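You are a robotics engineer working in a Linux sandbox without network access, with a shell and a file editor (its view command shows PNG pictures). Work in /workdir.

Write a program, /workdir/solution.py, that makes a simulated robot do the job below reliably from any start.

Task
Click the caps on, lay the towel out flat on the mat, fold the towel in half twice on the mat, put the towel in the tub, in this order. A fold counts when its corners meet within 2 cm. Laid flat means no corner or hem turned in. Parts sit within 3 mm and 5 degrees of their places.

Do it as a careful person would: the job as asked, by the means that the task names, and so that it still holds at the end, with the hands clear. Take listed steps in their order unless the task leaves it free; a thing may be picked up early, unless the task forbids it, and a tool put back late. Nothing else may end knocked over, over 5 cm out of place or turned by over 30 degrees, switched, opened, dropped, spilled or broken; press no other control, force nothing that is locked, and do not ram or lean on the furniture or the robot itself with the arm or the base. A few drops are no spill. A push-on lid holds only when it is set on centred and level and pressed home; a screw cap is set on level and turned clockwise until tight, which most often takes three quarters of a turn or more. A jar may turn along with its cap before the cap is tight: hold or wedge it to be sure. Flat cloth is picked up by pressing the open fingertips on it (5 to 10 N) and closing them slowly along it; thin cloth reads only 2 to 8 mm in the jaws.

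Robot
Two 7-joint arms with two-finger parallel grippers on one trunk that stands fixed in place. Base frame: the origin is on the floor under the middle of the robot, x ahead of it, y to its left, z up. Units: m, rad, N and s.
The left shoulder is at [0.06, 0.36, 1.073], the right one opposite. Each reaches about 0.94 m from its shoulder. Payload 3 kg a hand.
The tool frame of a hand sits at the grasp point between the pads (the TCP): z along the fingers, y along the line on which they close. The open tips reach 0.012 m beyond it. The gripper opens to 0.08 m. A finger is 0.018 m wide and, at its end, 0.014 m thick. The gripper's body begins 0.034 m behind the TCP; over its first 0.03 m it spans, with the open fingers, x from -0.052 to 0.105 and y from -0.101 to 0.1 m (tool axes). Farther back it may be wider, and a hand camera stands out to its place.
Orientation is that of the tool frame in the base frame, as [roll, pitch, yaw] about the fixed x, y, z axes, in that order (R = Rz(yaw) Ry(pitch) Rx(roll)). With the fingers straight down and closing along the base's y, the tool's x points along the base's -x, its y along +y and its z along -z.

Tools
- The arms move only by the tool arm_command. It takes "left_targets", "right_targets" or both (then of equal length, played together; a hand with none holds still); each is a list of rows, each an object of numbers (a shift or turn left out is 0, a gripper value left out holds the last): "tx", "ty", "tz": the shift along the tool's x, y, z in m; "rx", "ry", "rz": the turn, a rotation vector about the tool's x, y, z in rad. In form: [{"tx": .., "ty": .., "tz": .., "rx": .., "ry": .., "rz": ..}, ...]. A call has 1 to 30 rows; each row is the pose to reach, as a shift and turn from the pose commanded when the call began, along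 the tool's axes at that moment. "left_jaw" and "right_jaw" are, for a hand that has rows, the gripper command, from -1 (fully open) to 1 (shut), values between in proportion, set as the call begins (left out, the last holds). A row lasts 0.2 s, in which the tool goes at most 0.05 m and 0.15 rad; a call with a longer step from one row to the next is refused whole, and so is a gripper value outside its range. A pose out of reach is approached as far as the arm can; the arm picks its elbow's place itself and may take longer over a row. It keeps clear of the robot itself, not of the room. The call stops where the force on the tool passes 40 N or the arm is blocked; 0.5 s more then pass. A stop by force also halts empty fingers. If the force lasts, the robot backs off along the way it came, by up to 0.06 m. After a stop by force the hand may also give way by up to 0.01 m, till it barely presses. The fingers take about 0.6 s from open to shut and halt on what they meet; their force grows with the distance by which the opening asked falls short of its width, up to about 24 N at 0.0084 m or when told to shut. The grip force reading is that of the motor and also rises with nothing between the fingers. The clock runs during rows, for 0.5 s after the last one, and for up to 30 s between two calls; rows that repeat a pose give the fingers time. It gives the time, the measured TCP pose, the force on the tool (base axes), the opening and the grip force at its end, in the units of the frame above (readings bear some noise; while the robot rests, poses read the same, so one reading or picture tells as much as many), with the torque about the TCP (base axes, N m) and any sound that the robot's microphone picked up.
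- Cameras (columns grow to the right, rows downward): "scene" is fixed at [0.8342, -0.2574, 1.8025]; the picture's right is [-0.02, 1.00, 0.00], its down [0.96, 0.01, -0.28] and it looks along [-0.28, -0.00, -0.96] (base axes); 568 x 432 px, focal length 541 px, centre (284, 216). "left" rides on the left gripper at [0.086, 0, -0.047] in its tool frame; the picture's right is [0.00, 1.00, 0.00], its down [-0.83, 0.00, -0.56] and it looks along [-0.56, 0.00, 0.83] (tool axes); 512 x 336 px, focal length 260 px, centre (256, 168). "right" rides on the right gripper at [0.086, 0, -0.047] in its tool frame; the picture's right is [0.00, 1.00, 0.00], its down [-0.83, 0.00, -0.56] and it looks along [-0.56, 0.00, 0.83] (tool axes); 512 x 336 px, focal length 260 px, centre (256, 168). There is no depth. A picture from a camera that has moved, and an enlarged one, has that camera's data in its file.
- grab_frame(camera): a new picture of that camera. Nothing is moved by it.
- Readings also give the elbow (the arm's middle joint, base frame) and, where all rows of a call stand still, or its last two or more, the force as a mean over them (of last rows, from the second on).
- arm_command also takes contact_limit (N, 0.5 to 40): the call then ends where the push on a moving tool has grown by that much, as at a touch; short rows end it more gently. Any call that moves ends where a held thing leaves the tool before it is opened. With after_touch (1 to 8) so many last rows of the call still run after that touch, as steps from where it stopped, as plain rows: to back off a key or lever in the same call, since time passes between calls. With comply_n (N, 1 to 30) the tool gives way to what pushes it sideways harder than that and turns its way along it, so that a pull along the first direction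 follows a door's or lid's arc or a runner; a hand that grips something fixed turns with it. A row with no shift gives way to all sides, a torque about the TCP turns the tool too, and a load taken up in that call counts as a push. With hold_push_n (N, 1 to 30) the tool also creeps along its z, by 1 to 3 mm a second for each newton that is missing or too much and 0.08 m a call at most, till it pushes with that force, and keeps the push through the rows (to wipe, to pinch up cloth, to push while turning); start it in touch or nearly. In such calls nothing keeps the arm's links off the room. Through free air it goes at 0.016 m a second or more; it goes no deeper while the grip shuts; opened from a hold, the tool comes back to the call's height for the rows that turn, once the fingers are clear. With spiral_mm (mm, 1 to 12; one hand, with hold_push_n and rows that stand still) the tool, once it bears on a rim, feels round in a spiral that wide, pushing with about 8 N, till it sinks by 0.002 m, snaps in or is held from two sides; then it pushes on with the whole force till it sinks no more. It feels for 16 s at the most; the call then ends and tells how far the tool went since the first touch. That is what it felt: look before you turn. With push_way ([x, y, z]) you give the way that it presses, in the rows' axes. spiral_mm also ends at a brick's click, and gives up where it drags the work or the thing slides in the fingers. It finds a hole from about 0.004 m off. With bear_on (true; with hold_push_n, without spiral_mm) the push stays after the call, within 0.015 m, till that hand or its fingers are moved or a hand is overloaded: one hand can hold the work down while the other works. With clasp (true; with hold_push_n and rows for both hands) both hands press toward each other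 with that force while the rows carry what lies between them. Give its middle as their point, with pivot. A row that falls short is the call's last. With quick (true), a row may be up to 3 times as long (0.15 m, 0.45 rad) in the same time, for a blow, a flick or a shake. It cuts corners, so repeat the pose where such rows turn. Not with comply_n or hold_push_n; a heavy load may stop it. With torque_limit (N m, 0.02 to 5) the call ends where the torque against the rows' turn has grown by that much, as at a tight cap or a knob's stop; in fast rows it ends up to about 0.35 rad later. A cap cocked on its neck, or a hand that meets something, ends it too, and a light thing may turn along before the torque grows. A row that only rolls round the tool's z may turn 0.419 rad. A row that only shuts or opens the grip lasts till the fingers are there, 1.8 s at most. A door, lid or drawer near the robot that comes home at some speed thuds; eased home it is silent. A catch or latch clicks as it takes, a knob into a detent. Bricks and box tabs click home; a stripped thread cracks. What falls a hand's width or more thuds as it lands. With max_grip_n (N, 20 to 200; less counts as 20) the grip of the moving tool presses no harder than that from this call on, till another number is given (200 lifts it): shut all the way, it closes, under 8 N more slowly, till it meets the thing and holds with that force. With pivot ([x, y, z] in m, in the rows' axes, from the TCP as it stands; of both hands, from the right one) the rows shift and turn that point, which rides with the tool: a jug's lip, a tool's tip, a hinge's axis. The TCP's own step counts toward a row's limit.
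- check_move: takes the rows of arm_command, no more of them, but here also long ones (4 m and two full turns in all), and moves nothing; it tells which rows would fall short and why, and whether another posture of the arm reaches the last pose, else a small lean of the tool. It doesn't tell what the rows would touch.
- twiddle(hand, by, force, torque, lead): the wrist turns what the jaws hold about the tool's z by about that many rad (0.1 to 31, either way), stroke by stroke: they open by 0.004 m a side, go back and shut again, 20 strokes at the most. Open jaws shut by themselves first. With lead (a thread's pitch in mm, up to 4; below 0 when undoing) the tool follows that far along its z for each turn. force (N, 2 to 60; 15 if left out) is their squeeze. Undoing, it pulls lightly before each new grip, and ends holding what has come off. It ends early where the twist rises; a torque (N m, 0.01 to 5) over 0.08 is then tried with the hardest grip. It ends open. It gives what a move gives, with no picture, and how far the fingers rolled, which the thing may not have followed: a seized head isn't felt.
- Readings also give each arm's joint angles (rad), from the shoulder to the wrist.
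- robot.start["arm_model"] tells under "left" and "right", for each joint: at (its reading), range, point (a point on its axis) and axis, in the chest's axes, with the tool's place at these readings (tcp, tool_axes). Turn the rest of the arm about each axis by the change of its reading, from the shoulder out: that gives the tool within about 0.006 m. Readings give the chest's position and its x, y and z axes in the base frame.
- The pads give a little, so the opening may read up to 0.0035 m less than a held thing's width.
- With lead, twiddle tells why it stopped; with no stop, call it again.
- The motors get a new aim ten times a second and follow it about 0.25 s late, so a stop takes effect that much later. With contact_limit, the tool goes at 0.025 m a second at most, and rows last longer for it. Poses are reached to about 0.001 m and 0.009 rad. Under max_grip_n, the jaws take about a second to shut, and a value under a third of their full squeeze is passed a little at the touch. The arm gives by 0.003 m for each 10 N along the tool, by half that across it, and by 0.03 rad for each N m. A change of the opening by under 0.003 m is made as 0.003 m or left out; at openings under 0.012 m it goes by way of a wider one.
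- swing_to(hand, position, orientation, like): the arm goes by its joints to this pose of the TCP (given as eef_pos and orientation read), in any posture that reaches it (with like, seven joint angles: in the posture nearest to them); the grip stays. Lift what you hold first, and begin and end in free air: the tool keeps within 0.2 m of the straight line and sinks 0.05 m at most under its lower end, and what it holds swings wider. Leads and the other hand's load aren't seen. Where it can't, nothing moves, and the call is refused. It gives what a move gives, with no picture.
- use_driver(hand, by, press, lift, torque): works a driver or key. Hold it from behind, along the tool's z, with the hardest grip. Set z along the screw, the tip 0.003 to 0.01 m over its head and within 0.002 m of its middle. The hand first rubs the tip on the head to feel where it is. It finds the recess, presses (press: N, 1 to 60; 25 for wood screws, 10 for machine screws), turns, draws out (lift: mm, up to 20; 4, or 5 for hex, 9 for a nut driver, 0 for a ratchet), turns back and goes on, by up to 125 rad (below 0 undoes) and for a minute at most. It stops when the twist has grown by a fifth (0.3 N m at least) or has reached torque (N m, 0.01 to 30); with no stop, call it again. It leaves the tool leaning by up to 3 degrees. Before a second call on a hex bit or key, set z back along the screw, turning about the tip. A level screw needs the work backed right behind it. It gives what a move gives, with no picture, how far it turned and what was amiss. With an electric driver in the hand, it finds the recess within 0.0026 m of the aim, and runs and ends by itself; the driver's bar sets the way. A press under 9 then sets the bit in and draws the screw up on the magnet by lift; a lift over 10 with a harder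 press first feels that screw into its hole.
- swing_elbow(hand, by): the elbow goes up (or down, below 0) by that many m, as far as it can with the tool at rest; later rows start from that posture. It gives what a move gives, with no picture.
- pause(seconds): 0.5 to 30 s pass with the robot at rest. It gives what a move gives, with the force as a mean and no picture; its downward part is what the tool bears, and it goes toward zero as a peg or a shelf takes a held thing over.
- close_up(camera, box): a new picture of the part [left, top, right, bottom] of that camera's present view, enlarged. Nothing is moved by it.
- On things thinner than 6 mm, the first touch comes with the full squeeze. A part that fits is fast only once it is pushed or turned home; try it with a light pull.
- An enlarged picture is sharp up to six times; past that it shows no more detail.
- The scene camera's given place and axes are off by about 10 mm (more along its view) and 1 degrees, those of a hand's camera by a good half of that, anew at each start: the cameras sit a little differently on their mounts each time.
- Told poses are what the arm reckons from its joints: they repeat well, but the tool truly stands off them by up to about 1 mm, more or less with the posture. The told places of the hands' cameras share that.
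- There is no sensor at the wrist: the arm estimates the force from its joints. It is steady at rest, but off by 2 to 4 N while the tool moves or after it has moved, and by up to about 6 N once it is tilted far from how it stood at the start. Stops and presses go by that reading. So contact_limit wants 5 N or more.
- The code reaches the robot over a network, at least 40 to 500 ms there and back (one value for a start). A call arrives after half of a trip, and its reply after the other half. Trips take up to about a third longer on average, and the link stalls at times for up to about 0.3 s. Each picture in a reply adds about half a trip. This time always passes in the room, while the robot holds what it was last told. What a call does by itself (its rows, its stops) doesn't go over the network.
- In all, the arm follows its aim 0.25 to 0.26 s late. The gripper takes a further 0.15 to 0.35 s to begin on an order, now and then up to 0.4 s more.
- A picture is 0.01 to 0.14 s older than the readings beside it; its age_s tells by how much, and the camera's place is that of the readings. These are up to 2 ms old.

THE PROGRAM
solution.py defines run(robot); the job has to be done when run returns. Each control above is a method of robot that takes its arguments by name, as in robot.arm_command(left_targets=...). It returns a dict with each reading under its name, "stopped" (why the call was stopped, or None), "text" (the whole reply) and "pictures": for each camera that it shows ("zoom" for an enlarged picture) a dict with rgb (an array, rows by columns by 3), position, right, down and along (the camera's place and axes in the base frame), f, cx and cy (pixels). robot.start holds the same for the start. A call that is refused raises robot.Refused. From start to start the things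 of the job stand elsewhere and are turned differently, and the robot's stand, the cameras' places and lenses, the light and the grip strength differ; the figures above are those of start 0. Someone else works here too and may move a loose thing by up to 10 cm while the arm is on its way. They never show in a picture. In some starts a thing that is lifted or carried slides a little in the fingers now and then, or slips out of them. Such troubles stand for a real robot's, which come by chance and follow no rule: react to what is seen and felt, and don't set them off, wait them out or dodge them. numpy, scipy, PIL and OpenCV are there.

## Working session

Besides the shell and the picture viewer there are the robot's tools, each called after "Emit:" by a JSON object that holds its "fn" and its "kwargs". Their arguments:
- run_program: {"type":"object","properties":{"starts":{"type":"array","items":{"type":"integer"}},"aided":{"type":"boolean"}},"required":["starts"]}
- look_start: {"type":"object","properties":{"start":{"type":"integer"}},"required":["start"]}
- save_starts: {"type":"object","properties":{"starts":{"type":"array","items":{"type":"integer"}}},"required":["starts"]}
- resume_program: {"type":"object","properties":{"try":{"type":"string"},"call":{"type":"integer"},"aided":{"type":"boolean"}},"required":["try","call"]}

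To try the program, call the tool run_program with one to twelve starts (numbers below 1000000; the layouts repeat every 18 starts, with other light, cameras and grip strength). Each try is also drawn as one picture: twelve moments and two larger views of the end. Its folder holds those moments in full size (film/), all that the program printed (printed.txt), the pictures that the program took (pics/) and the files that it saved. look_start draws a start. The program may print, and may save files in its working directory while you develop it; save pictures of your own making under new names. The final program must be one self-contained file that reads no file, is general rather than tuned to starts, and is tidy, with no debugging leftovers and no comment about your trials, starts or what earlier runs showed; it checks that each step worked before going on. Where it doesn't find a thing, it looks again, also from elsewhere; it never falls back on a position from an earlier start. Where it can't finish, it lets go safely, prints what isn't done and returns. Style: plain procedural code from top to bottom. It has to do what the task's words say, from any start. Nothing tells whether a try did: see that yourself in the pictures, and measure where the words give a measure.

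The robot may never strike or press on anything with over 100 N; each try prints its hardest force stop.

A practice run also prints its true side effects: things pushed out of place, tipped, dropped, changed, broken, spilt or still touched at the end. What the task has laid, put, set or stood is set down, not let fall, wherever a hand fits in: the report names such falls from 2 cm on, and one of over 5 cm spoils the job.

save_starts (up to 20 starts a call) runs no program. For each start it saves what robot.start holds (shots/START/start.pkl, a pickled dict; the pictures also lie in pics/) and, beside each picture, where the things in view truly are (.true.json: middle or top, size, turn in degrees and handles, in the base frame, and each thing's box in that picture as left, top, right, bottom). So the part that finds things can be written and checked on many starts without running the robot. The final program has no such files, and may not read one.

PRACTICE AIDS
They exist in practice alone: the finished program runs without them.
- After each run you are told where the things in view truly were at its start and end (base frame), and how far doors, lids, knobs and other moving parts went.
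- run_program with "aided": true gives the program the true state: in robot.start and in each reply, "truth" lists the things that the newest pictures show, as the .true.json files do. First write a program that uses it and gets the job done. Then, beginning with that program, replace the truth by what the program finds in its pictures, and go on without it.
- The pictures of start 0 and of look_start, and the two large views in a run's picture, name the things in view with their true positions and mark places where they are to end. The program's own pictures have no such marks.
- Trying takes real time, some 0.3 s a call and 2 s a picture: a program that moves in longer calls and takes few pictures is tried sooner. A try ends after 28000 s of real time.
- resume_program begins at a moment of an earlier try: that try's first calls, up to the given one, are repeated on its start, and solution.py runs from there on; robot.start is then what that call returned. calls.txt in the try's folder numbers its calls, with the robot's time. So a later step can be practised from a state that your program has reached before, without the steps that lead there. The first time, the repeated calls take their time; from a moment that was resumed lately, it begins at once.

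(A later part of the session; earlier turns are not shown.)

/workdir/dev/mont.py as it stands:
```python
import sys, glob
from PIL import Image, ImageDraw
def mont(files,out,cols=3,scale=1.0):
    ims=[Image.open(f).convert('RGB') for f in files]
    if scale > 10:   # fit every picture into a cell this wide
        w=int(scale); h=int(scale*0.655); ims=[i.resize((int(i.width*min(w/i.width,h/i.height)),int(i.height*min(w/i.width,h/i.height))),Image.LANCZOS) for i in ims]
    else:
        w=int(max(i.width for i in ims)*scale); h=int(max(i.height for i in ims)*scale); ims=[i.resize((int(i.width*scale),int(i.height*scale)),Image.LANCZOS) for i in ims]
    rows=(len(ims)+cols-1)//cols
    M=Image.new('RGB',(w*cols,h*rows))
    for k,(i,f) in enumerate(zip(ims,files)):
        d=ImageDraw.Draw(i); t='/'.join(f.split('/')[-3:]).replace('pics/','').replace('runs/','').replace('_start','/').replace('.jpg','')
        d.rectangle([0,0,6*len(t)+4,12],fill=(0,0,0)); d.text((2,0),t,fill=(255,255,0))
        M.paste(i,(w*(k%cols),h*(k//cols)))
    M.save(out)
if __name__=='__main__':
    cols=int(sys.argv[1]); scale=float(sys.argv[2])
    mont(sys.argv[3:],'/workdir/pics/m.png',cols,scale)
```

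Emit:
{"fn": "run_program", "kwargs": {"starts": [3,7,9,15,12,13,17,0,6,8,11,14], "aided": true}}

```text
start 3: the program ran to its end; ended at 541 s after 315 calls; force stops 3, the hardest at 40 N; side effects: none; picture: runs/086_start3/film.png
truly, at the start (base frame, m): glue manifold middle [0.585, -0.419, 0.763], turned -89.0 degrees; yellow port cap middle [0.634, -0.374, 0.749], turned -160.0 degrees; yellow port cap middle [0.489, -0.379, 0.749], turned -36.0 degrees; yellow port cap middle [0.386, -0.386, 0.749], turned 22.0 degrees; yellow port cap middle [0.47, -0.432, 0.749], turned -61.0 degrees; towel middle [0.68, 0.172, 0.756], its own corners [[0.658, 0.177, 0.741], [0.61, 0.128, 0.755], [0.646, 0.152, 0.773], [0.749, 0.232, 0.741]], 28% lying open; mat top [0.54, -0.155, 0.741], turned -90.0 degrees; tub top [0.44, 0.17, 0.744], turned -90.0 degrees; tub middle [0.44, 0.17, 0.765], turned -90.0 degrees
truly, at the end (base frame, m): glue manifold middle [0.585, -0.419, 0.763], turned -89.0 degrees; yellow port cap middle [0.634, -0.374, 0.749], turned -160.0 degrees; yellow port cap middle [0.489, -0.379, 0.749], turned -36.0 degrees; yellow port cap middle [0.386, -0.386, 0.749], turned 22.0 degrees; yellow port cap middle [0.47, -0.432, 0.749], turned -61.0 degrees; towel middle [0.457, -0.155, 0.744], its own corners [[0.388, -0.304, 0.742], [0.389, -0.3, 0.742], [0.39, -0.007, 0.742], [0.399, -0.01, 0.744]], 51% lying open; mat top [0.54, -0.155, 0.741], turned -90.0 degrees; tub top [0.44, 0.17, 0.744], turned -90.0 degrees; tub middle [0.44, 0.17, 0.765], turned -90.0 degrees; new screen middle [0.775, -0.055, 0.765], turned -90.0 degrees; glue filter base middle [0.795, -0.17, 0.803], turned -90.0 degrees; filter bell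 middle [0.785, -0.295, 0.777], turned -90.0 degrees; scrap tray middle [0.72, -0.425, 0.755], turned -90.0 degrees; burnt screen middle [0.79, 0.005, 0.765], turned -90.0 degrees; black thumb nut middle [0.815, -0.36, 0.749], turned -90.0 degrees

start 7: the program ran to its end; ended at 540 s after 260 calls; force stops 2, the hardest at 40 N; side effects: shop towel is still touched; picture: runs/086_start7/film.png
truly, at the start (base frame, m): glue manifold middle [0.682, -0.487, 0.763], turned -94.0 degrees; yellow port cap middle [0.472, -0.45, 0.749], turned -31.0 degrees; yellow port cap middle [0.55, -0.441, 0.749], turned -150.0 degrees; yellow port cap middle [0.617, -0.435, 0.749], turned -75.0 degrees; yellow port cap middle [0.523, -0.486, 0.749], turned 136.0 degrees; towel middle [0.793, 0.158, 0.756], its own corners [[0.77, 0.152, 0.741], [0.761, 0.08, 0.744], [0.744, 0.13, 0.766], [0.835, 0.248, 0.741]], 26% lying open; mat top [0.64, -0.205, 0.741], turned -90.0 degrees; tub top [0.54, 0.12, 0.744], turned -90.0 degrees; tub middle [0.54, 0.12, 0.765], turned -90.0 degrees; scrap tray middle [0.82, -0.475, 0.755], turned -90.0 degrees; test record slip middle [0.475, 0.39, 0.881], its own corners [[0.425, 0.424, 0.88], [0.425, 0.356, 0.881], [0.525, 0.356, 0.88], [0.525, 0.424, 0.88]], 100% lying open
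truly, at the end (base frame, m): glue manifold middle [0.682, -0.487, 0.763], turned -94.0 degrees; yellow port cap middle [0.472, -0.45, 0.749], turned -31.0 degrees; yellow port cap middle [0.55, -0.441, 0.749], turned -150.0 degrees; yellow port cap middle [0.617, -0.435, 0.749], turned -75.0 degrees; yellow port cap middle [0.523, -0.486, 0.749], turned 136.0 degrees; towel middle [0.661, -0.076, 0.752], its own corners [[0.637, -0.089, 0.742], [0.761, 0.067, 0.756], [0.646, -0.104, 0.745], [0.552, -0.212, 0.742]], 52% lying open; mat top [0.64, -0.205, 0.741], turned -90.0 degrees; tub top [0.54, 0.12, 0.744], turned -90.0 degrees; screen retainer middle [0.92, 0.015, 0.745], turned -90.0 degrees; burnt screen middle [0.89, -0.045, 0.765], turned -90.0 degrees; new screen middle [0.875, -0.105, 0.765], turned -90.0 degrees; tub middle [0.54, 0.12, 0.765], turned -90.0 degrees; glue filter base middle [0.895, -0.22, 0.803], turned -90.0 degrees; filter bell middle [0.885, -0.345, 0.777], turned -90.0 degrees; leaflet middle [1.079, -0.205, 0.873], turned -90.0 degrees

start 9: the program ran to its end; ended at 542 s after 317 calls; force stops 8, the hardest at 40 N; side effects: none; picture: runs/086_start9/film.png
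truly, at the start (base frame, m): glue manifold middle [0.58, -0.519, 0.763], turned -151.0 degrees; yellow port cap middle [0.47, -0.557, 0.749], turned -110.0 degrees; yellow port cap middle [0.372, -0.393, 0.749], turned 66.0 degrees; yellow port cap middle [0.572, -0.432, 0.749], turned -64.0 degrees; yellow port cap middle [0.418, -0.428, 0.749], turned 24.0 degrees; towel middle [0.69, 0.085, 0.755], its own corners [[0.668, 0.085, 0.741], [0.657, 0.012, 0.749], [0.654, 0.031, 0.752], [0.738, 0.179, 0.741]], 27% lying open; mat top [0.59, -0.205, 0.741], turned -90.0 degrees; tub top [0.49, 0.12, 0.744], turned -90.0 degrees; tub middle [0.49, 0.12, 0.765], turned -90.0 degrees; test record slip middle [0.425, 0.39, 0.881], its own corners [[0.375, 0.424, 0.88], [0.375, 0.356, 0.881], [0.475, 0.356, 0.88], [0.475, 0.424, 0.88]], 100% lying open; rubber stamp middle [0.54, 0.405, 0.918], turned -90.0 degrees; test record slip middle [0.429, 0.462, 0.881], its own corners [[0.379, 0.496, 0.88], [0.379, 0.428, 0.88], [0.479, 0.428, 0.88], [0.479, 0.496, 0.88]], 100% lying open
truly, at the end (base frame, m): glue manifold middle [0.58, -0.519, 0.763], turned -151.0 degrees; yellow port cap middle [0.47, -0.557, 0.749], turned -110.0 degrees; yellow port cap middle [0.372, -0.393, 0.749], turned 66.0 degrees; yellow port cap middle [0.572, -0.432, 0.749], turned -64.0 degrees; yellow port cap middle [0.418, -0.428, 0.749], turned 24.0 degrees; towel middle [0.566, -0.199, 0.745], its own corners [[0.71, -0.346, 0.745], [0.437, -0.33, 0.742], [0.427, -0.058, 0.758], [0.686, -0.069, 0.752]], 88% lying open; mat top [0.59, -0.205, 0.741], turned -90.0 degrees; tub top [0.49, 0.12, 0.744], turned -90.0 degrees; test record slip middle [0.425, 0.39, 0.881], its own corners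 [[0.375, 0.424, 0.88], [0.375, 0.356, 0.881], [0.475, 0.356, 0.88], [0.475, 0.424, 0.88]], 100% lying open; test record slip middle [0.429, 0.462, 0.881], its own corners [[0.379, 0.496, 0.88], [0.379, 0.428, 0.88], [0.479, 0.428, 0.88], [0.479, 0.496, 0.88]], 100% lying open; rubber stamp middle [0.54, 0.405, 0.918], turned -90.0 degrees; test record slip middle [0.425, 0.534, 0.881], its own corners [[0.375, 0.568, 0.88], [0.375, 0.5, 0.88], [0.475, 0.5, 0.88], [0.475, 0.568, 0.88]], 100% lying open; filter bell middle [0.835, -0.345, 0.777], turned -90.0 degrees; tub middle [0.49, 0.12, 0.765], turned -90.0 degrees; glue filter base middle [0.845, -0.22, 0.803], turned -90.0 degrees; scrap tray middle [0.77, -0.475, 0.755], turned -90.0 degrees

start 15: the program ran to its end; ended at 542 s after 286 calls; force stops 3, the hardest at 40 N; side effects: none; picture: runs/086_start15/film.png
truly, at the start (base frame, m): glue manifold middle [0.549, -0.657, 0.763], turned 98.0 degrees; yellow port cap middle [0.64, -0.639, 0.749], turned -30.0 degrees; yellow port cap middle [0.411, -0.626, 0.749], turned -138.0 degrees; yellow port cap middle [0.359, -0.708, 0.749], turned -63.0 degrees; yellow port cap middle [0.471, -0.627, 0.749], turned 5.0 degrees; towel middle [0.711, -0.031, 0.755], its own corners [[0.69, -0.037, 0.741], [0.692, -0.111, 0.743], [0.672, -0.082, 0.761], [0.751, 0.063, 0.741]], 28% lying open; mat top [0.54, -0.355, 0.741], turned -90.0 degrees; tub top [0.44, -0.03, 0.744], turned -90.0 degrees; rubber stamp middle [0.49, 0.255, 0.918], turned -90.0 degrees; tub middle [0.44, -0.03, 0.765], turned -90.0 degrees; test record slip middle [0.375, 0.24, 0.881], its own corners [[0.325, 0.274, 0.88], [0.325, 0.206, 0.881], [0.425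, 0.206, 0.88], [0.425, 0.274, 0.88]], 100% lying open; stem guide block middle [0.59, 0.335, 0.895], turned -96.0 degrees; scrap tray middle [0.72, -0.625, 0.755], turned -90.0 degrees; filter bell middle [0.785, -0.495, 0.777], turned -90.0 degrees; burnt screen middle [0.79, -0.195, 0.765], turned -90.0 degrees; screen retainer middle [0.82, -0.135, 0.745], turned -90.0 degrees
truly, at the end (base frame, m): glue manifold middle [0.549, -0.657, 0.763], turned 98.0 degrees; yellow port cap middle [0.64, -0.639, 0.749], turned -30.0 degrees; yellow port cap middle [0.411, -0.626, 0.749], turned -138.0 degrees; yellow port cap middle [0.359, -0.708, 0.749], turned -63.0 degrees; yellow port cap middle [0.471, -0.627, 0.749], turned 5.0 degrees; towel middle [0.462, -0.319, 0.746], its own corners [[0.389, -0.388, 0.749], [0.394, -0.394, 0.748], [0.394, -0.385, 0.746], [0.397, -0.384, 0.744]], 26% lying open; mat top [0.54, -0.355, 0.741], turned -90.0 degrees; tub top [0.44, -0.03, 0.744], turned -90.0 degrees; new screen middle [0.775, -0.255, 0.765], turned -90.0 degrees; burnt screen middle [0.79, -0.195, 0.765], turned -90.0 degrees; glue filter base middle [0.795, -0.37, 0.803], turned -90.0 degrees; tub middle [0.44, -0.03, 0.765], turned -90.0 degrees; screen retainer middle [0.82, -0.135, 0.745], turned -90.0 degrees; filter bell middle [0.785, -0.495, 0.777], turned -90.0 degrees; black thumb nut middle [0.815, -0.56, 0.749], turned -90.0 degrees; scrap tray middle [0.72, -0.625, 0.755], turned -90.0 degrees

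start 12: the program ran to its end; ended at 418 s after 217 calls; force stops 1, the hardest at 40 N; side effects: none; picture: runs/086_start12/film.png
truly, at the start (base frame, m): glue manifold middle [0.667, -0.472, 0.764], turned 106.0 degrees; yellow port cap middle [0.513, -0.61, 0.749], turned 20.0 degrees; yellow port cap middle [0.471, -0.577, 0.749], turned -159.0 degrees; yellow port cap middle [0.721, -0.607, 0.749], turned 66.0 degrees; yellow port cap middle [0.465, -0.48, 0.749], turned 127.0 degrees; towel middle [0.771, 0.09, 0.756], its own corners [[0.751, 0.094, 0.741], [0.723, 0.029, 0.75], [0.724, 0.036, 0.754], [0.812, 0.195, 0.741]], 26% lying open; mat top [0.64, -0.255, 0.741], turned -90.0 degrees; tub top [0.54, 0.07, 0.744], turned -90.0 degrees; tub middle [0.54, 0.07, 0.765], turned -90.0 degrees; burnt screen middle [0.89, -0.095, 0.765], turned -90.0 degrees; test record slip middle [0.475, 0.34, 0.881], its own corners [[0.425, 0.374, 0.88], [0.425, 0.306, 0.881], [0.525, 0.306, 0.88], [0.525, 0.374, 0.88]], 100% lying open; new screen middle [0.875, -0.155, 0.765], turned -90.0 degrees; screen retainer middle [0.92, -0.035, 0.745], turned -90.0 degrees; test record slip middle [0.479, 0.412, 0.881], its own corners [[0.429, 0.446, 0.88], [0.429, 0.378, 0.88], [0.529, 0.378, 0.88], [0.529, 0.446, 0.88]], 100% lying open; scrap tray middle [0.82, -0.525, 0.755], turned -90.0 degrees
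truly, at the end (base frame, m): glue manifold middle [0.667, -0.472, 0.764], turned 106.0 degrees; yellow port cap middle [0.513, -0.61, 0.749], turned 20.0 degrees; yellow port cap middle [0.471, -0.577, 0.749], turned -159.0 degrees; yellow port cap middle [0.721, -0.607, 0.749], turned 66.0 degrees; yellow port cap middle [0.465, -0.48, 0.749], turned 127.0 degrees; towel middle [0.624, -0.246, 0.742], its own corners [[0.478, -0.386, 0.743], [0.77, -0.397, 0.743], [0.774, -0.108, 0.742], [0.478, -0.096, 0.742]], 98% lying open; mat top [0.64, -0.255, 0.741], turned -90.0 degrees; tub top [0.54, 0.07, 0.744], turned -90.0 degrees; test record slip middle [0.475, 0.34, 0.881], its own corners [[0.425, 0.374, 0.88], [0.425, 0.306, 0.881], [0.525, 0.306, 0.88], [0.525, 0.374, 0.88]], 100% lying open; test record slip middle [0.479, 0.412, 0.881], its own corners [[0.429, 0.446, 0.88], [0.429, 0.378, 0.88], [0.529, 0.378, 0.88], [0.529, 0.446, 0.88]], 100% lying open; tub middle [0.54, 0.07, 0.765], turned -90.0 degrees; new screen middle [0.875, -0.155, 0.765], turned -90.0 degrees; burnt screen middle [0.89, -0.095, 0.765], turned -90.0 degrees; glue filter base middle [0.895, -0.27, 0.803], turned -90.0 degrees

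start 13: the program ran to its end; ended at 498 s after 297 calls; force stops 3, the hardest at 40 N; side effects: none; picture: runs/086_start13/film.png
truly, at the start (base frame, m): glue manifold middle [0.59, -0.35, 0.764], turned -138.0 degrees; yellow port cap middle [0.32, -0.457, 0.749], turned -133.0 degrees; yellow port cap middle [0.409, -0.379, 0.749], turned -95.0 degrees; yellow port cap middle [0.572, -0.497, 0.749], turned -169.0 degrees; yellow port cap middle [0.487, -0.389, 0.749], turned -4.0 degrees; towel middle [0.668, 0.179, 0.756], its own corners [[0.645, 0.176, 0.741], [0.628, 0.117, 0.767], [0.646, 0.11, 0.758], [0.714, 0.3, 0.741]], 31% lying open; mat top [0.54, -0.155, 0.741], turned -90.0 degrees; tub top [0.44, 0.17, 0.744], turned -90.0 degrees; burnt screen middle [0.79, 0.005, 0.765], turned -90.0 degrees; new screen middle [0.775, -0.055, 0.765], turned -90.0 degrees; scrap tray middle [0.72, -0.425, 0.755], turned -90.0 degrees; tub middle [0.44, 0.17, 0.765], turned -90.0 degrees; screen retainer middle [0.82, 0.065, 0.745], turned -90.0 degrees; glue filter base middle [0.795, -0.17, 0.803], turned -90.0 degrees; filter bell middle [0.785, -0.295, 0.777], turned -90.0 degrees
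truly, at the end (base frame, m): glue manifold middle [0.59, -0.35, 0.764], turned -138.0 degrees; yellow port cap middle [0.32, -0.457, 0.749], turned -133.0 degrees; yellow port cap middle [0.409, -0.379, 0.749], turned -95.0 degrees; yellow port cap middle [0.572, -0.497, 0.749], turned -169.0 degrees; yellow port cap middle [0.487, -0.389, 0.749], turned -4.0 degrees; towel middle [0.46, -0.118, 0.746], its own corners [[0.382, -0.18, 0.75], [0.386, -0.186, 0.746], [0.391, -0.183, 0.744], [0.392, -0.177, 0.742]], 26% lying open; mat top [0.54, -0.155, 0.741], turned -90.0 degrees; tub top [0.44, 0.17, 0.744], turned -90.0 degrees; test record slip middle [0.375, 0.44, 0.881], its own corners [[0.325, 0.474, 0.88], [0.325, 0.406, 0.881], [0.425, 0.406, 0.88], [0.425, 0.474, 0.88]], 100% lying open; rubber stamp middle [0.49, 0.455, 0.918], turned -90.0 degrees; test record slip middle [0.379, 0.512, 0.881], its own corners [[0.329, 0.546, 0.88], [0.329, 0.478, 0.88], [0.429, 0.478, 0.88], [0.429, 0.546, 0.88]], 100% lying open; tub middle [0.44, 0.17, 0.765], turned -90.0 degrees; press lever middle [0.788, 0.49, 1.164], turned to -0.0 degrees (shut 0.0, open 105.0)
truly, parts that move: press lever turns from 0 (shut) to 105 (open) degrees: -0 at the start, -0 to -0 on the way, -0 at the end

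start 17: the program ran to its end; ended at 521 s after 266 calls; force stops 0; side effects: none; picture: runs/086_start17/film.png
truly, at the start (base frame, m): glue manifold middle [0.686, -0.446, 0.763], turned -135.0 degrees; yellow port cap middle [0.533, -0.4, 0.749], turned 4.0 degrees; yellow port cap middle [0.457, -0.408, 0.749], turned 148.0 degrees; yellow port cap middle [0.572, -0.359, 0.749], turned -165.0 degrees; yellow port cap middle [0.524, -0.499, 0.749], turned 76.0 degrees; towel middle [0.749, 0.189, 0.756], its own corners [[0.728, 0.186, 0.741], [0.739, 0.105, 0.758], [0.706, 0.155, 0.765], [0.796, 0.308, 0.741]], 28% lying open; mat top [0.64, -0.155, 0.741], turned -90.0 degrees; tub middle [0.54, 0.17, 0.765], turned -90.0 degrees; burnt screen middle [0.89, 0.005, 0.765], turned -90.0 degrees; new screen middle [0.875, -0.055, 0.765], turned -90.0 degrees; screen retainer middle [0.92, 0.065, 0.745], turned -90.0 degrees; glue filter base middle [0.895, -0.17, 0.803], turned -90.0 degrees; filter bell middle [0.885, -0.295, 0.777], turned -90.0 degrees
truly, at the end (base frame, m): glue manifold middle [0.686, -0.446, 0.763], turned -135.0 degrees; yellow port cap middle [0.533, -0.4, 0.749], turned 4.0 degrees; yellow port cap middle [0.457, -0.408, 0.749], turned 148.0 degrees; yellow port cap middle [0.572, -0.359, 0.749], turned -165.0 degrees; yellow port cap middle [0.524, -0.499, 0.749], turned 76.0 degrees; towel middle [0.56, -0.115, 0.745], its own corners [[0.486, -0.183, 0.75], [0.488, -0.185, 0.742], [0.493, -0.183, 0.742], [0.491, -0.177, 0.742]], 27% lying open; mat top [0.64, -0.155, 0.741], turned -90.0 degrees; tub top [0.54, 0.17, 0.744], turned -90.0 degrees; test record slip middle [0.475, 0.44, 0.881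], its own corners [[0.425, 0.474, 0.88], [0.425, 0.406, 0.881], [0.525, 0.406, 0.88], [0.525, 0.474, 0.88]], 100% lying open; test record slip middle [0.479, 0.512, 0.881], its own corners [[0.429, 0.546, 0.88], [0.429, 0.478, 0.88], [0.529, 0.478, 0.88], [0.529, 0.546, 0.88]], 100% lying open; rubber stamp middle [0.59, 0.455, 0.918], turned -90.0 degrees; tub middle [0.54, 0.17, 0.765], turned -90.0 degrees

start 0: the program ran to its end; ended at 397 s after 218 calls; force stops 1, the hardest at 40 N; side effects: none; picture: runs/086_start0/film.png
truly, at the start (base frame, m): glue manifold middle [0.608, -0.524, 0.763], turned 174.0 degrees; yellow port cap middle [0.719, -0.497, 0.749], turned -79.0 degrees; yellow port cap middle [0.585, -0.6, 0.749], turned -129.0 degrees; yellow port cap middle [0.468, -0.465, 0.749], turned 120.0 degrees; yellow port cap middle [0.453, -0.558, 0.749], turned -37.0 degrees; towel middle [0.77, 0.027, 0.756], its own corners [[0.745, 0.028, 0.741], [0.714, -0.04, 0.756], [0.729, 0.003, 0.777], [0.832, 0.138, 0.741]], 28% lying open; mat top [0.64, -0.255, 0.741], turned -90.0 degrees; tub middle [0.54, 0.07, 0.765], turned -90.0 degrees; burnt screen middle [0.89, -0.095, 0.765], turned -90.0 degrees; new screen middle [0.875, -0.155, 0.765], turned -90.0 degrees; screen retainer middle [0.92, -0.035, 0.745], turned -90.0 degrees
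truly, at the end (base frame, m): glue manifold middle [0.608, -0.524, 0.763], turned 174.0 degrees; yellow port cap middle [0.719, -0.497, 0.749], turned -79.0 degrees; yellow port cap middle [0.585, -0.6, 0.749], turned -129.0 degrees; yellow port cap middle [0.468, -0.465, 0.749], turned 120.0 degrees; yellow port cap middle [0.453, -0.558, 0.749], turned -37.0 degrees; towel middle [0.56, -0.214, 0.745], its own corners [[0.51, -0.287, 0.75], [0.503, -0.289, 0.744], [0.48, -0.284, 0.746], [0.475, -0.272, 0.746]], 29% lying open; mat top [0.64, -0.255, 0.741], turned -90.0 degrees; tub top [0.54, 0.07, 0.744], turned -90.0 degrees; tub middle [0.54, 0.07, 0.765], turned -90.0 degrees

start 6: the program ran to its end; ended at 366 s after 192 calls; force stops 5, the hardest at 40 N; side effects: none; picture: runs/086_start6/film.png
truly, at the start (base frame, m): glue manifold middle [0.509, -0.645, 0.763], turned -156.0 degrees; yellow port cap middle [0.399, -0.646, 0.749], turned 127.0 degrees; yellow port cap middle [0.591, -0.726, 0.749], turned -78.0 degrees; yellow port cap middle [0.301, -0.748, 0.749], turned 177.0 degrees; yellow port cap middle [0.512, -0.74, 0.749], turned -138.0 degrees; towel middle [0.624, -0.042, 0.755], its own corners [[0.601, -0.036, 0.741], [0.562, -0.103, 0.748], [0.595, -0.05, 0.765], [0.691, 0.048, 0.741]], 28% lying open; mat top [0.49, -0.405, 0.741], turned -90.0 degrees; tub top [0.39, -0.08, 0.744], turned -90.0 degrees; tub middle [0.39, -0.08, 0.765], turned -90.0 degrees; burnt screen middle [0.74, -0.245, 0.765], turned -90.0 degrees; screen retainer middle [0.77, -0.185, 0.745], turned -90.0 degrees; new screen middle [0.725, -0.305, 0.765], turned -90.0 degrees; test record slip middle [0.329, 0.262, 0.881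], its own corners [[0.279, 0.296, 0.88], [0.279, 0.228, 0.88], [0.379, 0.228, 0.88], [0.379, 0.296, 0.88]], 100% lying open
truly, at the end (base frame, m): glue manifold middle [0.509, -0.645, 0.763], turned -156.0 degrees; yellow port cap middle [0.399, -0.646, 0.749], turned 127.0 degrees; yellow port cap middle [0.591, -0.726, 0.749], turned -78.0 degrees; yellow port cap middle [0.301, -0.748, 0.749], turned 177.0 degrees; yellow port cap middle [0.512, -0.74, 0.749], turned -138.0 degrees; towel middle [0.458, -0.362, 0.746], its own corners [[0.384, -0.418, 0.759], [0.388, -0.438, 0.742], [0.391, -0.433, 0.742], [0.384, -0.409, 0.743]], 27% lying open; mat top [0.49, -0.405, 0.741], turned -90.0 degrees; tub top [0.39, -0.08, 0.744], turned -90.0 degrees; rubber stamp middle [0.44, 0.205, 0.918], turned -90.0 degrees; test record slip middle [0.325, 0.19, 0.881], its own corners [[0.275, 0.224, 0.88], [0.275, 0.156, 0.881], [0.375, 0.156, 0.88], [0.375, 0.224, 0.88]], 100% lying open; test record slip middle [0.329, 0.262, 0.881], its own corners [[0.279, 0.296, 0.88], [0.279, 0.228, 0.88], [0.379, 0.228, 0.88], [0.379, 0.296, 0.88]], 100% lying open; tub middle [0.39, -0.08, 0.765], turned -90.0 degrees; filter bell middle [0.735, -0.545, 0.777], turned -90.0 degrees; glue filter base middle [0.745, -0.42, 0.803], turned -90.0 degrees; new screen middle [0.725, -0.305, 0.765], turned -90.0 degrees

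start 8: the program ran to its end; ended at 544 s after 263 calls; force stops 4, the hardest at 40 N; side effects: none; picture: runs/086_start8/film.png
truly, at the start (base frame, m): glue manifold middle [0.451, -0.539, 0.763], turned -9.0 degrees; yellow port cap middle [0.357, -0.612, 0.749], turned 35.0 degrees; yellow port cap middle [0.571, -0.567, 0.749], turned 46.0 degrees; yellow port cap middle [0.414, -0.646, 0.749], turned 119.0 degrees; yellow port cap middle [0.546, -0.642, 0.749], turned 9.0 degrees; towel middle [0.588, -0.02, 0.755], its own corners [[0.57, -0.016, 0.741], [0.535, -0.076, 0.755], [0.553, -0.078, 0.753], [0.633, 0.084, 0.741]], 28% lying open; mat top [0.49, -0.305, 0.741], turned -90.0 degrees; tub top [0.39, 0.02, 0.744], turned -90.0 degrees; tub middle [0.39, 0.02, 0.765], turned -90.0 degrees; rubber stamp middle [0.44, 0.305, 0.918], turned -90.0 degrees; scrap tray middle [0.67, -0.575, 0.755], turned -90.0 degrees; burnt screen middle [0.74, -0.145, 0.765], turned -90.0 degrees; filter bell middle [0.735, -0.445, 0.777], turned -90.0 degrees; new screen middle [0.725, -0.205, 0.765], turned -90.0 degrees; test record slip middle [0.325, 0.29, 0.881], its own corners [[0.275, 0.324, 0.88], [0.275, 0.256, 0.881], [0.375, 0.256, 0.88], [0.375, 0.324, 0.88]], 100% lying open; screen retainer middle [0.77, -0.085, 0.745], turned -90.0 degrees
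truly, at the end (base frame, m): glue manifold middle [0.451, -0.539, 0.763], turned -9.0 degrees; yellow port cap middle [0.357, -0.612, 0.749], turned 35.0 degrees; yellow port cap middle [0.571, -0.567, 0.749], turned 46.0 degrees; yellow port cap middle [0.414, -0.646, 0.749], turned 119.0 degrees; yellow port cap middle [0.546, -0.642, 0.749], turned 9.0 degrees; towel middle [0.459, -0.268, 0.746], its own corners [[0.391, -0.337, 0.75], [0.385, -0.339, 0.745], [0.389, -0.336, 0.744], [0.387, -0.327, 0.743]], 26% lying open; mat top [0.49, -0.305, 0.741], turned -90.0 degrees; tub top [0.39, 0.02, 0.744], turned -90.0 degrees; tub middle [0.39, 0.02, 0.765], turned -90.0 degrees; new screen middle [0.725, -0.205, 0.765], turned -90.0 degrees; burnt screen middle [0.74, -0.145, 0.765], turned -90.0 degrees; scrap tray middle [0.67, -0.575, 0.755], turned -90.0 degrees; glue filter base middle [0.745, -0.32, 0.803], turned -90.0 degrees; filter bell middle [0.735, -0.445, 0.777], turned -90.0 degrees; screen retainer middle [0.77, -0.085, 0.745], turned -90.0 degrees; black thumb nut middle [0.765, -0.51, 0.749], turned -90.0 degrees

start 11: the program ran to its end; ended at 404 s after 231 calls; force stops 2, the hardest at 40 N; side effects: none; picture: runs/086_start11/film.png
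truly, at the start (base frame, m): glue manifold middle [0.615, -0.455, 0.763], turned 180.0 degrees; yellow port cap middle [0.508, -0.468, 0.749], turned 63.0 degrees; yellow port cap middle [0.428, -0.509, 0.749], turned -159.0 degrees; yellow port cap middle [0.672, -0.406, 0.749], turned -114.0 degrees; yellow port cap middle [0.582, -0.528, 0.749], turned 164.0 degrees; towel middle [0.732, 0.121, 0.756], its own corners [[0.71, 0.115, 0.741], [0.7, 0.067, 0.757], [0.713, 0.048, 0.754], [0.735, 0.238, 0.741]], 28% lying open; mat top [0.59, -0.205, 0.741], turned -90.0 degrees; tub top [0.49, 0.12, 0.744], turned -90.0 degrees; tub middle [0.49, 0.12, 0.765], turned -90.0 degrees; test record slip middle [0.425, 0.39, 0.881], its own corners [[0.375, 0.424, 0.88], [0.375, 0.356, 0.881], [0.475, 0.356, 0.88], [0.475, 0.424, 0.88]], 100% lying open; scrap tray middle [0.77, -0.475, 0.755], turned -90.0 degrees; filter bell middle [0.835, -0.345, 0.777], turned -90.0 degrees
truly, at the end (base frame, m): glue manifold middle [0.615, -0.455, 0.763], turned 180.0 degrees; yellow port cap middle [0.508, -0.468, 0.749], turned 63.0 degrees; yellow port cap middle [0.428, -0.509, 0.749], turned -159.0 degrees; yellow port cap middle [0.672, -0.406, 0.749], turned -114.0 degrees; yellow port cap middle [0.582, -0.528, 0.749], turned 164.0 degrees; towel middle [0.491, 0.118, 0.749], its own corners [[0.424, 0.053, 0.752], [0.43, 0.036, 0.748], [0.422, 0.042, 0.748], [0.425, 0.053, 0.746]], 27% lying open; mat top [0.59, -0.205, 0.741], turned -90.0 degrees; tub top [0.49, 0.12, 0.744], turned -90.0 degrees; tub middle [0.49, 0.12, 0.765], turned -90.0 degrees; scrap tray middle [0.77, -0.475, 0.755], turned -90.0 degrees

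start 14: the program ran to its end; ended at 541 s after 261 calls; force stops 0; side effects: shop towel is still touched; picture: runs/086_start14/film.png
truly, at the start (base frame, m): glue manifold middle [0.454, -0.49, 0.763], turned 92.0 degrees; yellow port cap middle [0.579, -0.521, 0.749], turned 92.0 degrees; yellow port cap middle [0.635, -0.436, 0.749], turned -162.0 degrees; yellow port cap middle [0.399, -0.492, 0.749], turned 37.0 degrees; yellow port cap middle [0.587, -0.446, 0.749], turned 100.0 degrees; towel middle [0.733, 0.128, 0.758], its own corners [[0.714, 0.118, 0.741], [0.708, 0.055, 0.756], [0.716, 0.069, 0.768], [0.732, 0.246, 0.741]], 26% lying open; mat top [0.59, -0.205, 0.741], turned -90.0 degrees; tub top [0.49, 0.12, 0.744], turned -90.0 degrees; tub middle [0.49, 0.12, 0.765], turned -90.0 degrees
truly, at the end (base frame, m): glue manifold middle [0.454, -0.49, 0.763], turned 92.0 degrees; yellow port cap middle [0.579, -0.521, 0.749], turned 92.0 degrees; yellow port cap middle [0.635, -0.436, 0.749], turned -162.0 degrees; yellow port cap middle [0.399, -0.492, 0.749], turned 37.0 degrees; yellow port cap middle [0.587, -0.446, 0.749], turned 100.0 degrees; towel middle [0.506, -0.168, 0.746], its own corners [[0.427, -0.226, 0.749], [0.432, -0.237, 0.745], [0.436, -0.235, 0.743], [0.437, -0.226, 0.742]], 24% lying open; tub top [0.49, 0.12, 0.744], turned -90.0 degrees; tub middle [0.49, 0.12, 0.765], turned -90.0 degrees; new screen middle [0.825, -0.105, 0.765], turned -90.0 degrees; burnt screen middle [0.84, -0.045, 0.765], turned -90.0 degrees; glue filter base middle [0.845, -0.22, 0.803], turned -90.0 degrees; screen retainer middle [0.87, 0.015, 0.745], turned -90.0 degrees; filter bell middle [0.835, -0.345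, 0.777], turned -90.0 degrees; scrap tray middle [0.77, -0.475, 0.755], turned -90.0 degrees
```

```bash
cd /workdir && cat > dev/brief.py <<'E'
import sys, re
for run in sys.argv[1:]:
    out = []
    for l in open(run + '/notes.txt'):
        n, rest = re.match(r'\[(\d+) \d+s\] (.*)', l).groups() if l.startswith('[') else ('', l.strip())
        w = rest.split()
        if not w: continue
        if w[0] == 'did': out.append(f'{w[1]}@{n}')
        elif w[0] == 'unroll': out.append('U%d' % (1000 * float(w[1])))
        elif w[0] == 'SEEN' and float(w[1]) > 0.6: out.append('c%s/t%d' % (w[1].lstrip('0')[:4], max(map(float, re.findall(r'\[([^\]]*)\]', rest)[1].split()))))
        elif w[0] == 'true' and w[1] == 'FLAT': out.append(f'FLAT@{n}z' + ','.join(re.findall(r',(-?\d+)\)', rest)))
        elif w[0] == 'offset': out.append('o' + w[2])
        elif w[0] == 'hems' and w[1][0] != 'M': out.append('b%d' % (1000 * float(w[2])))
        elif w[0] in ('ridge',): out.append('%s%s' % (w[2], w[5][3:]))
        elif w[0] in ('scooped', 'again') and w[1] in 'lr': out.append('%s%s%s' % (w[0][0].upper(), w[1], w[4][3:]))
        elif w[0] in ('STRIP', 'PACKET') or (w[0] == 'TUB' and w[1][0] != 'M'): out.append('%s(%d,%d,%.2f)' % (w[0][0], 1000 * float(w[1]), 1000 * float(w[2]), float(w[3])))
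        elif w[0] in ('FOLD2', 'TUB', 'REGRIP'): out.append(w[0] + w[1][3:])
        elif w[0] in ('FAILED', 'DONE', 'CRASH', 'CARRY', 'REFUSED'): out.append(w[0] + '@' + n)
        elif w[0] == 'NO' and w[1] == 'STROKE': out.append('NOSTROKE')
        elif w[0] == 'UNFINISHED' and w[1] == 'cap': out.append('cap')
    print(run[5:], ' '.join(out))
E
python3 dev/brief.py runs/086_start{3,7,9,15,12,13,17,0,6,8,11,14}
```

```text
086_start3 U25 one@32 tips@51 bared@61 None@67 U26 one@101 None@106 one@128 None@133 one@154 r2.6 aslant@169 hem@190 c.930/t12 c.960/t4 c.996/t14 c1.01/t4 FLAT@277z2,4,5,2 o-4.9 o2.0 l2.5 r2.5 S(151,297,0.97) b0 cap
086_start7 U16 one@32 r2.5 aslant@47 None@53 one@72 tips@89 bared@99 None@105 one@124 tips@141 None@147 one@168 one@187 tips@205 None@211 U14 one@249 U8 one@258 cap
086_start9 U14 one@32 None@37 one@57 U11 one@66 U11 one@76 None@82 one@101 None@106 one@125 U14 one@134 U11 one@144 U12 one@154 U11 one@164 U9 one@174 None@180 one@199 r2.6 aslant@214 hem@234 one@257 r2.2 aslant@272 hem@292 c.888/t31 U31 cap
086_start15 U20 one@32 r2.4 aslant@47 hem@66 c.961/t2 c.968/t3 c.989/t3 c1.00/t2 FLAT@153z2,4,2,2 o-0.2 o-0.1 l2.4 r2.4 S(152,298,0.96) b0 b10 l3.5 r3.2 P(148,152,0.95) FOLD212 Sl12.2 Sr4.1 Al12.2 Ar4.1 REGRIP10 Sl11.9 Sr3.8 Al11.9 Ar3.8 REGRIP10 Sl12.2 Sr4.1 Al12.2 Ar4.1 cap
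086_start12 one@19 r2.9 aslant@34 hem@55 c.933/t3 c.970/t2 c.980/t3 c.980/t2 c.985/t3 c.985/t2 c.991/t2 FLAT@217z3,3,2,2 FAILED@217
086_start13 one@19 r2.4 aslant@34 hem@53 c.944/t1 c.965/t3 c.989/t3 c1.01/t2 FLAT@144z2,4,9,4 o3.7 o3.6 l2.4 r2.4 S(151,296,0.96) b0 b9 l3.8 r3.2 P(148,152,0.96) FOLD215 Sl11.5 Sr3.5 Al11.5 Ar3.5 REGRIP12 Sl11.5 Sr6.6 Al11.5 Ar6.6 REGRIP10 Sl11.9 Sr2.8 Al11.9 Ar3.2 REGRIP13 FAILED@297
086_start17 one@19 r2.5 aslant@34 hem@53 c.944/t1 c1.00/t1 c1.01/t1 FLAT@113z3,4,2,2 o-0.0 o-0.1 l2.5 r2.5 S(152,297,0.96) b0 b9 l4.3 r3.2 P(148,151,0.96) FOLD213 Sl11.2 Sr4.3 Al11.2 Ar4.3 REGRIP12 Sl12.2 Sr6.5 Al12.2 Ar6.5 REGRIP11 Sl11.9 Sr4.3 Al11.9 Ar4.3 REGRIP11 FAILED@266
086_start0 one@19 r2.4 aslant@34 hem@55 c.933/t1 c.965/t2 c.990/t2 c1.01/t3 FLAT@149z2,4,4,2 o0.4 o0.6 l2.4 r2.4 S(151,295,0.96) b0 b10 l4.8 r0.0 r3.1 P(154,169,0.88) FOLD238 FAILED@218
086_start6 one@19 r2.6 aslant@35 hem@54 c.907/t1 c.981/t3 c1.00/t3 FLAT@112z13,3,2,2 o0.3 o-2.8 l2.2 r0.0 r2.2 S(152,297,0.96) b0 b5 b9 l2.2 r1.9 l3.7 P(151,161,0.92) FOLD229 FAILED@192
086_start8 one@19 r2.5 aslant@34 hem@53 c.901/t42 U42 c.903/t51 U50 c.903/t50 U49 c.899/t2 c.933/t2 c.985/t1 c1.00/t2 FLAT@191z4,3,2,2 o1.7 o-0.9 l0.3 r0.0 l2.5 r2.5 S(152,297,0.95) b0 b10 l4.3 r1.9 P(149,151,0.94) FOLD212 cap
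086_start11 one@19 r3.0 aslant@34 hem@53 c.946/t1 c.963/t1 c1.00/t4 FLAT@114z2,3,3,2 o-1.2 o-0.4 l3.0 r3.0 S(152,298,0.96) b0 b9 l4.0 r3.2 P(148,149,0.95) FOLD214 Sl9.2 Sr8.4 Al9.2 Ar8.4 REGRIP15 Sl7.4 Sr7.0 T(152,159,0.94) TUB18 DONE@230
086_start14 one@37 r2.5 aslant@52 hem@71 c.934/t2 c.998/t1 c1.03/t1 FLAT@128z4,2,2,2 o0.3 o-0.9 l2.5 r2.5 S(153,298,0.96) b0 b10 l4.6 r3.3 P(149,151,0.96) FOLD214 Sl9.5 Sr4.0 Al9.5 Ar4.0 REGRIP12 Sl10.9 Sr3.4 Al10.9 Ar3.4 REGRIP13 cap
```

```bash
cd /workdir && for s in 0 6 8; do echo == $s; awk '/FLAT/{f=1} f{print}' runs/086_start$s/notes.txt | grep "ridge\|ODD\|FOLD\|offset2\|hems [-0]" | sed 's/^\[\([0-9]*\) [0-9]*s\]/\1/; s/  */ /g; s/\b0\.\([0-9]\)/.\1/g; s/the force on the tool passed its limit at//' | cut -c1-75; done; python3 - <<'E'
import json, numpy as np
for s, a, b in ((0, 0, 0),):
    L = [json.loads(l) for l in open(f'/workdir/runs/086_start{s}/log.jsonl')]
    n = [i for i, l in enumerate(L) if l['kw'].get('max_grip_n') == 20 and l['kw'].get('right_jaw') == 1][-2]
    for l in L[n - 3:n + 6]:
        r = l['r']; print(l['n'], l['kw'].get('left_jaw'), l['kw'].get('right_jaw'), *[(round(r[x + '_eef_pos'][2] * 1000 - 752, 1), np.round(r[x + '_contact_force']).tolist(), round(r[x + '_finger_gap'] * 1000, 1)) for x in ('left', 'right')])
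E
```

```text
== 0
160 ridge 2.5 l z3.5 F3.8 gap2.4 
160 ridge 2.5 r z2.9 F5.6 gap2.4 
178 FOLD1 MAX295 -150,-150,5 -149,-150,2 -151,145,2 -154,143,2
182 hems -.00375 0 0
188 hems -.00425 .0105 0
193 offset2 1.3 1.5
197 ridge 2.0 l z5.1 F2.8 gap4.8 
197 ridge 2.0 r z5.1 F5.8 gap0.0 
201 ridge 3.0 r z4.9 F6.3 gap3.1 
218 FOLD2 MAX38 -130,-33,10 -137,-35,4 -160,-30,6 -165,-18,6
== 6
123 ODD row 1 (right hand):  40 
124 ridge 2.5 l z4.1 F-.3 gap2.2 
124 ridge 2.5 r z3.2 F-1.0 gap0.0 
127 ODD row 3 (right hand):  40 
128 ridge 3.5 r z3.1 F2.2 gap2.2 
146 FOLD1 MAX289 -96,-111,25 -90,-114,2 -100,175,2 -101,174,4
150 hems -.00075 0 0
154 ODD ['left hand out of reach, approached as far as the arm can: row 3 (
156 hems -.001 .005 0
161 ODD ['left hand out of reach, approached as far as the arm can: row 1 (
162 hems -.00125 .0095 0
167 offset2 -5.5 -7.8
171 ridge 2.0 l z5.4 F6.0 gap2.2 
171 ridge 2.0 r z5.0 F5.6 gap1.9 
175 ridge 3.0 l z5.2 F6.5 gap3.7 
192 FOLD2 MAX29 -106,-13,19 -102,-33,2 -99,-28,2 -106,-4,3
== 8
202 ridge 2.5 l z3.7 F1.8 gap0.3 
202 ridge 2.5 r z3.2 F2.9 gap0.0 
205 ODD row 3 (right hand):  40 
206 ridge 3.5 l z3.7 F2.7 gap2.5 
206 ridge 3.5 r z3.4 F3.7 gap2.5 
224 FOLD1 MAX297 -101,-148,6 -98,-146,2 -100,149,2 -102,146,2
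228 hems -.0025 0 0
234 hems -.00225 .0105 0
239 offset2 -1.2 -3.6
243 ridge 2.0 l z5.3 F5.4 gap4.3 
243 ridge 2.0 r z4.5 F6.0 gap1.9 
260 FOLD2 MAX12 -98,-31,10 -104,-33,5 -100,-30,4 -102,-21,3
194 -0.17500000000000004 -0.17500000000000004 (24.8, [1.0, -0.0, -1.0], 47.3) (24.8, [1.0, -2.0, 2.0], 47.6)
195 None None (10.9, [-1.0, -0.0, -0.0], 47.3) (10.4, [2.0, 0.0, 1.0], 47.6)
196 None None (5.1, [-1.0, 4.0, 4.0], 46.9) (5.1, [1.0, -1.0, 6.0], 47.3)
197 1.0 1.0 (5.1, [-1.0, -0.0, 3.0], 4.8) (5.1, [2.0, 1.0, 6.0], 0.0)
198 None -0.17500000000000004 (5.1, [-1.0, -0.0, 3.0], 4.8) (5.4, [2.0, -1.0, 3.0], 47.3)
199 None None (5.1, [-1.0, -0.0, 3.0], 4.8) (7.4, [2.0, 2.0, 1.0], 47.3)
200 None None (5.1, [-1.0, -0.0, 3.0], 4.8) (5.1, [-1.0, -2.0, 8.0], 46.9)
201 None 1.0 (5.1, [-1.0, -1.0, 3.0], 4.8) (4.9, [-0.0, -1.0, 6.0], 3.1)
202 None None (156.0, [-1.0, 0.0, -3.0], 4.4) (156.4, [2.0, -2.0, 1.0], 3.1)
```

```bash
cd /workdir && python3 - <<'E'
import json, numpy as np
L = [json.loads(l) for l in open(f'/workdir/runs/086_start6/log.jsonl')]
for l in L[149:172]:
    r = l['r']
    if 'left_eef_pos' in r and l['call'] != 'close_up':
        print(l['n'], l['call'][:5], (np.array(r['left_eef_pos']) * 1000 - [490, -405, 752]).round(1), np.round(r['left_orientation'], 2), np.round(r['left_joint angles'], 1), [ (k + str(v))[45:150] for k, v in r.items() if 'reach' in k])
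E
python3 dev/mont.py 4 430 runs/086_start6/s*_strip.jpg runs/086_start6/s*_hem.jpg
```

```text
149 arm_c [-105.5   26.6   39.4] [-3.14  0.34 -3.14] [ 1.2  1.2  0.1  0.9 -0.5  1.   1.5] []
151 arm_c [-70.9  26.9  24. ] [ 3.14  0.34 -3.14] [ 1.1  1.4  0.1  0.7 -0.5  1.   1.4] []
152 arm_c [-71.1  26.5  10.8] [ 3.14  0.34 -3.14] [ 1.1  1.4  0.1  0.6 -0.5  1.   1.4] []
153 arm_c [-71.3  25.6   6.1] [ 3.14  0.34 -3.14] [ 1.1  1.5  0.1  0.5 -0.5  1.1  1.4] []
154 arm_c [-65.8  27.8   5.9] [-3.14  0.34 -3.14] [ 1.2  1.5 -0.2  0.6 -0.1  1.   1.3] ['the arm canrow 3 (row 3: the arm is stretched; short by 0.005 m and 0.0 rad)']
155 arm_c [-105.2   26.8   38.7] [-3.14  0.35 -3.14] [ 1.3  1.2 -0.2  0.9 -0.1  0.9  1.3] []
157 arm_c [-66.4  26.7  24.1] [ 3.13  0.34 -3.14] [ 1.3  1.4 -0.2  0.6 -0.1  1.   1.3] []
158 arm_c [-66.6  26.3  10.3] [-3.14  0.34 -3.13] [ 1.2  1.5 -0.2  0.5 -0.1  1.   1.3] []
159 arm_c [-67.   26.4   5.8] [-3.14  0.34 -3.14] [ 1.2  1.5 -0.2  0.5 -0.1  1.   1.3] []
160 arm_c [-60.8  28.2   6. ] [-3.14  0.34 -3.14] [ 1.2  1.5 -0.3  0.5 -0.1  1.1  1.3] []
161 arm_c [-60.8  28.2   6. ] [-3.14  0.34 -3.14] [ 1.2  1.5 -0.3  0.5 -0.1  1.1  1.3] ['the arm canrow 1 (row 1: the arm is stretched; short by 0.02 m and 0.017 rad)']
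163 arm_c [-59.8  28.5  96.6] [-3.14  0.35 -3.14] [ 1.3  1.2 -0.3  0.8 -0.   1.   1.2] []
164 swing [-99.9  26.3  97.9] [ 3.14  0.34 -3.14] [ 1.1  1.1  0.1  0.9 -0.5  1.   1.4] []
165 arm_c [-99.7  26.1  40.2] [-3.14  0.33 -3.14] [ 1.1  1.2  0.1  0.9 -0.5  1.   1.5] []
166 swing [-99.9  26.3  39.8] [-3.14  0.33 -3.14] [ 1.1  1.2  0.1  0.9 -0.5  1.   1.5] []
167 arm_c [-100.1   26.5   40. ] [-3.14  0.33 -3.14] [ 1.1  1.2  0.1  0.9 -0.5  1.   1.5] []
168 arm_c [-99.6  26.4  24. ] [ 3.14  0.34 -3.14] [ 1.2  1.3  0.1  0.8 -0.5  1.   1.5] []
169 arm_c [-99.4  26.6  11.2] [ 3.14  0.34 -3.14] [ 1.2  1.3  0.1  0.8 -0.5  1.   1.5] []
170 arm_c [-99.5  25.4   5.5] [-3.14  0.34 -3.14] [ 1.2  1.3  0.1  0.8 -0.5  1.   1.5] []
171 arm_c [-99.4  25.6   5.4] [-3.14  0.34 -3.14] [ 1.2  1.3  0.1  0.8 -0.5  1.   1.5] []
```

View /workdir/pics/m.png

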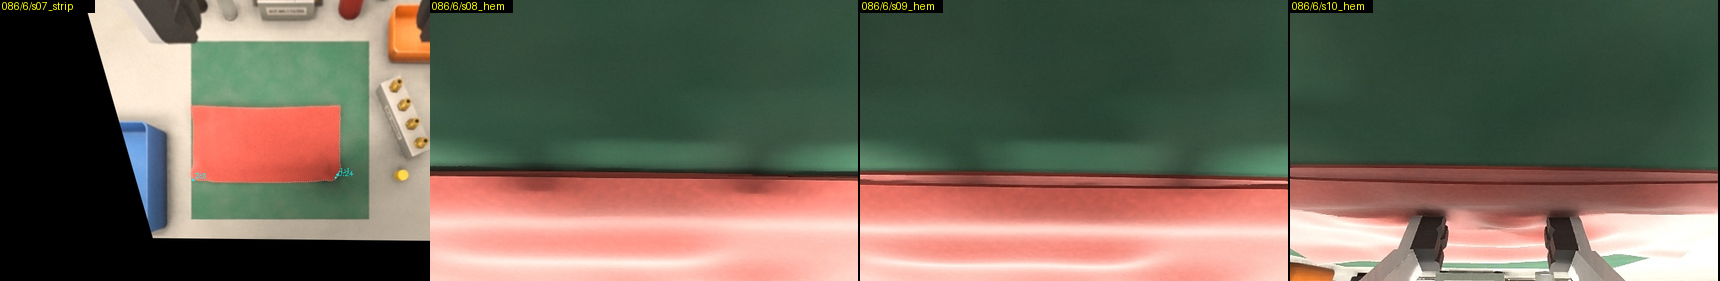

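```bash
cd /workdir && python3 dev/mont.py 5 340 runs/086_start3/s0[1-5]*.jpg runs/086_start7/s0[1-5]*.jpg runs/086_start9/s0[1-5]*.jpg runs/086_start8/s0[4-7]*.jpg; for s in 3 7 9; do grep "pinch\|tail" runs/086_start$s/notes.txt | head -4 | cut -c1-70; done
```

```text
[29 48s] pinch R [-0.  1.] 0 lean0.0 l z1.3 F8.9 gap2.7 
[35 61s] tail 0.3404 0.0002267 0.4176 1
[43 76s] pinch X [-1. -2.] 0 lean0.0 r z1.5 F-2.0 gap2.5 
[55 98s] tail 0.2389 0.1428 0.3409 2
[29 51s] pinch R [ 3. -1.] 0 lean0.1 l z2.7 F7.3 gap2.6 
[35 66s] tail 0.3682 0.866 0.4676 2
[51 99s] tail 0.3183 1.34e-05 0.5046 1
[69 134s] pinch X [-2. -2.] 0 lean0.0 l z1.9 F0.8 gap2.6 
[29 44s] pinch R [-3.  0.] 0 lean0.0 l z4.0 F6.4 gap3.5 
[35 57s] tail 0.3113 0.138 0.3353 1
[53 88s] pinch X [ 2. -2.] 0 lean0.1 l z2.5 F1.2 gap2.6 
[60 105s] tail 0.3464 0.02345 0.359 3
```

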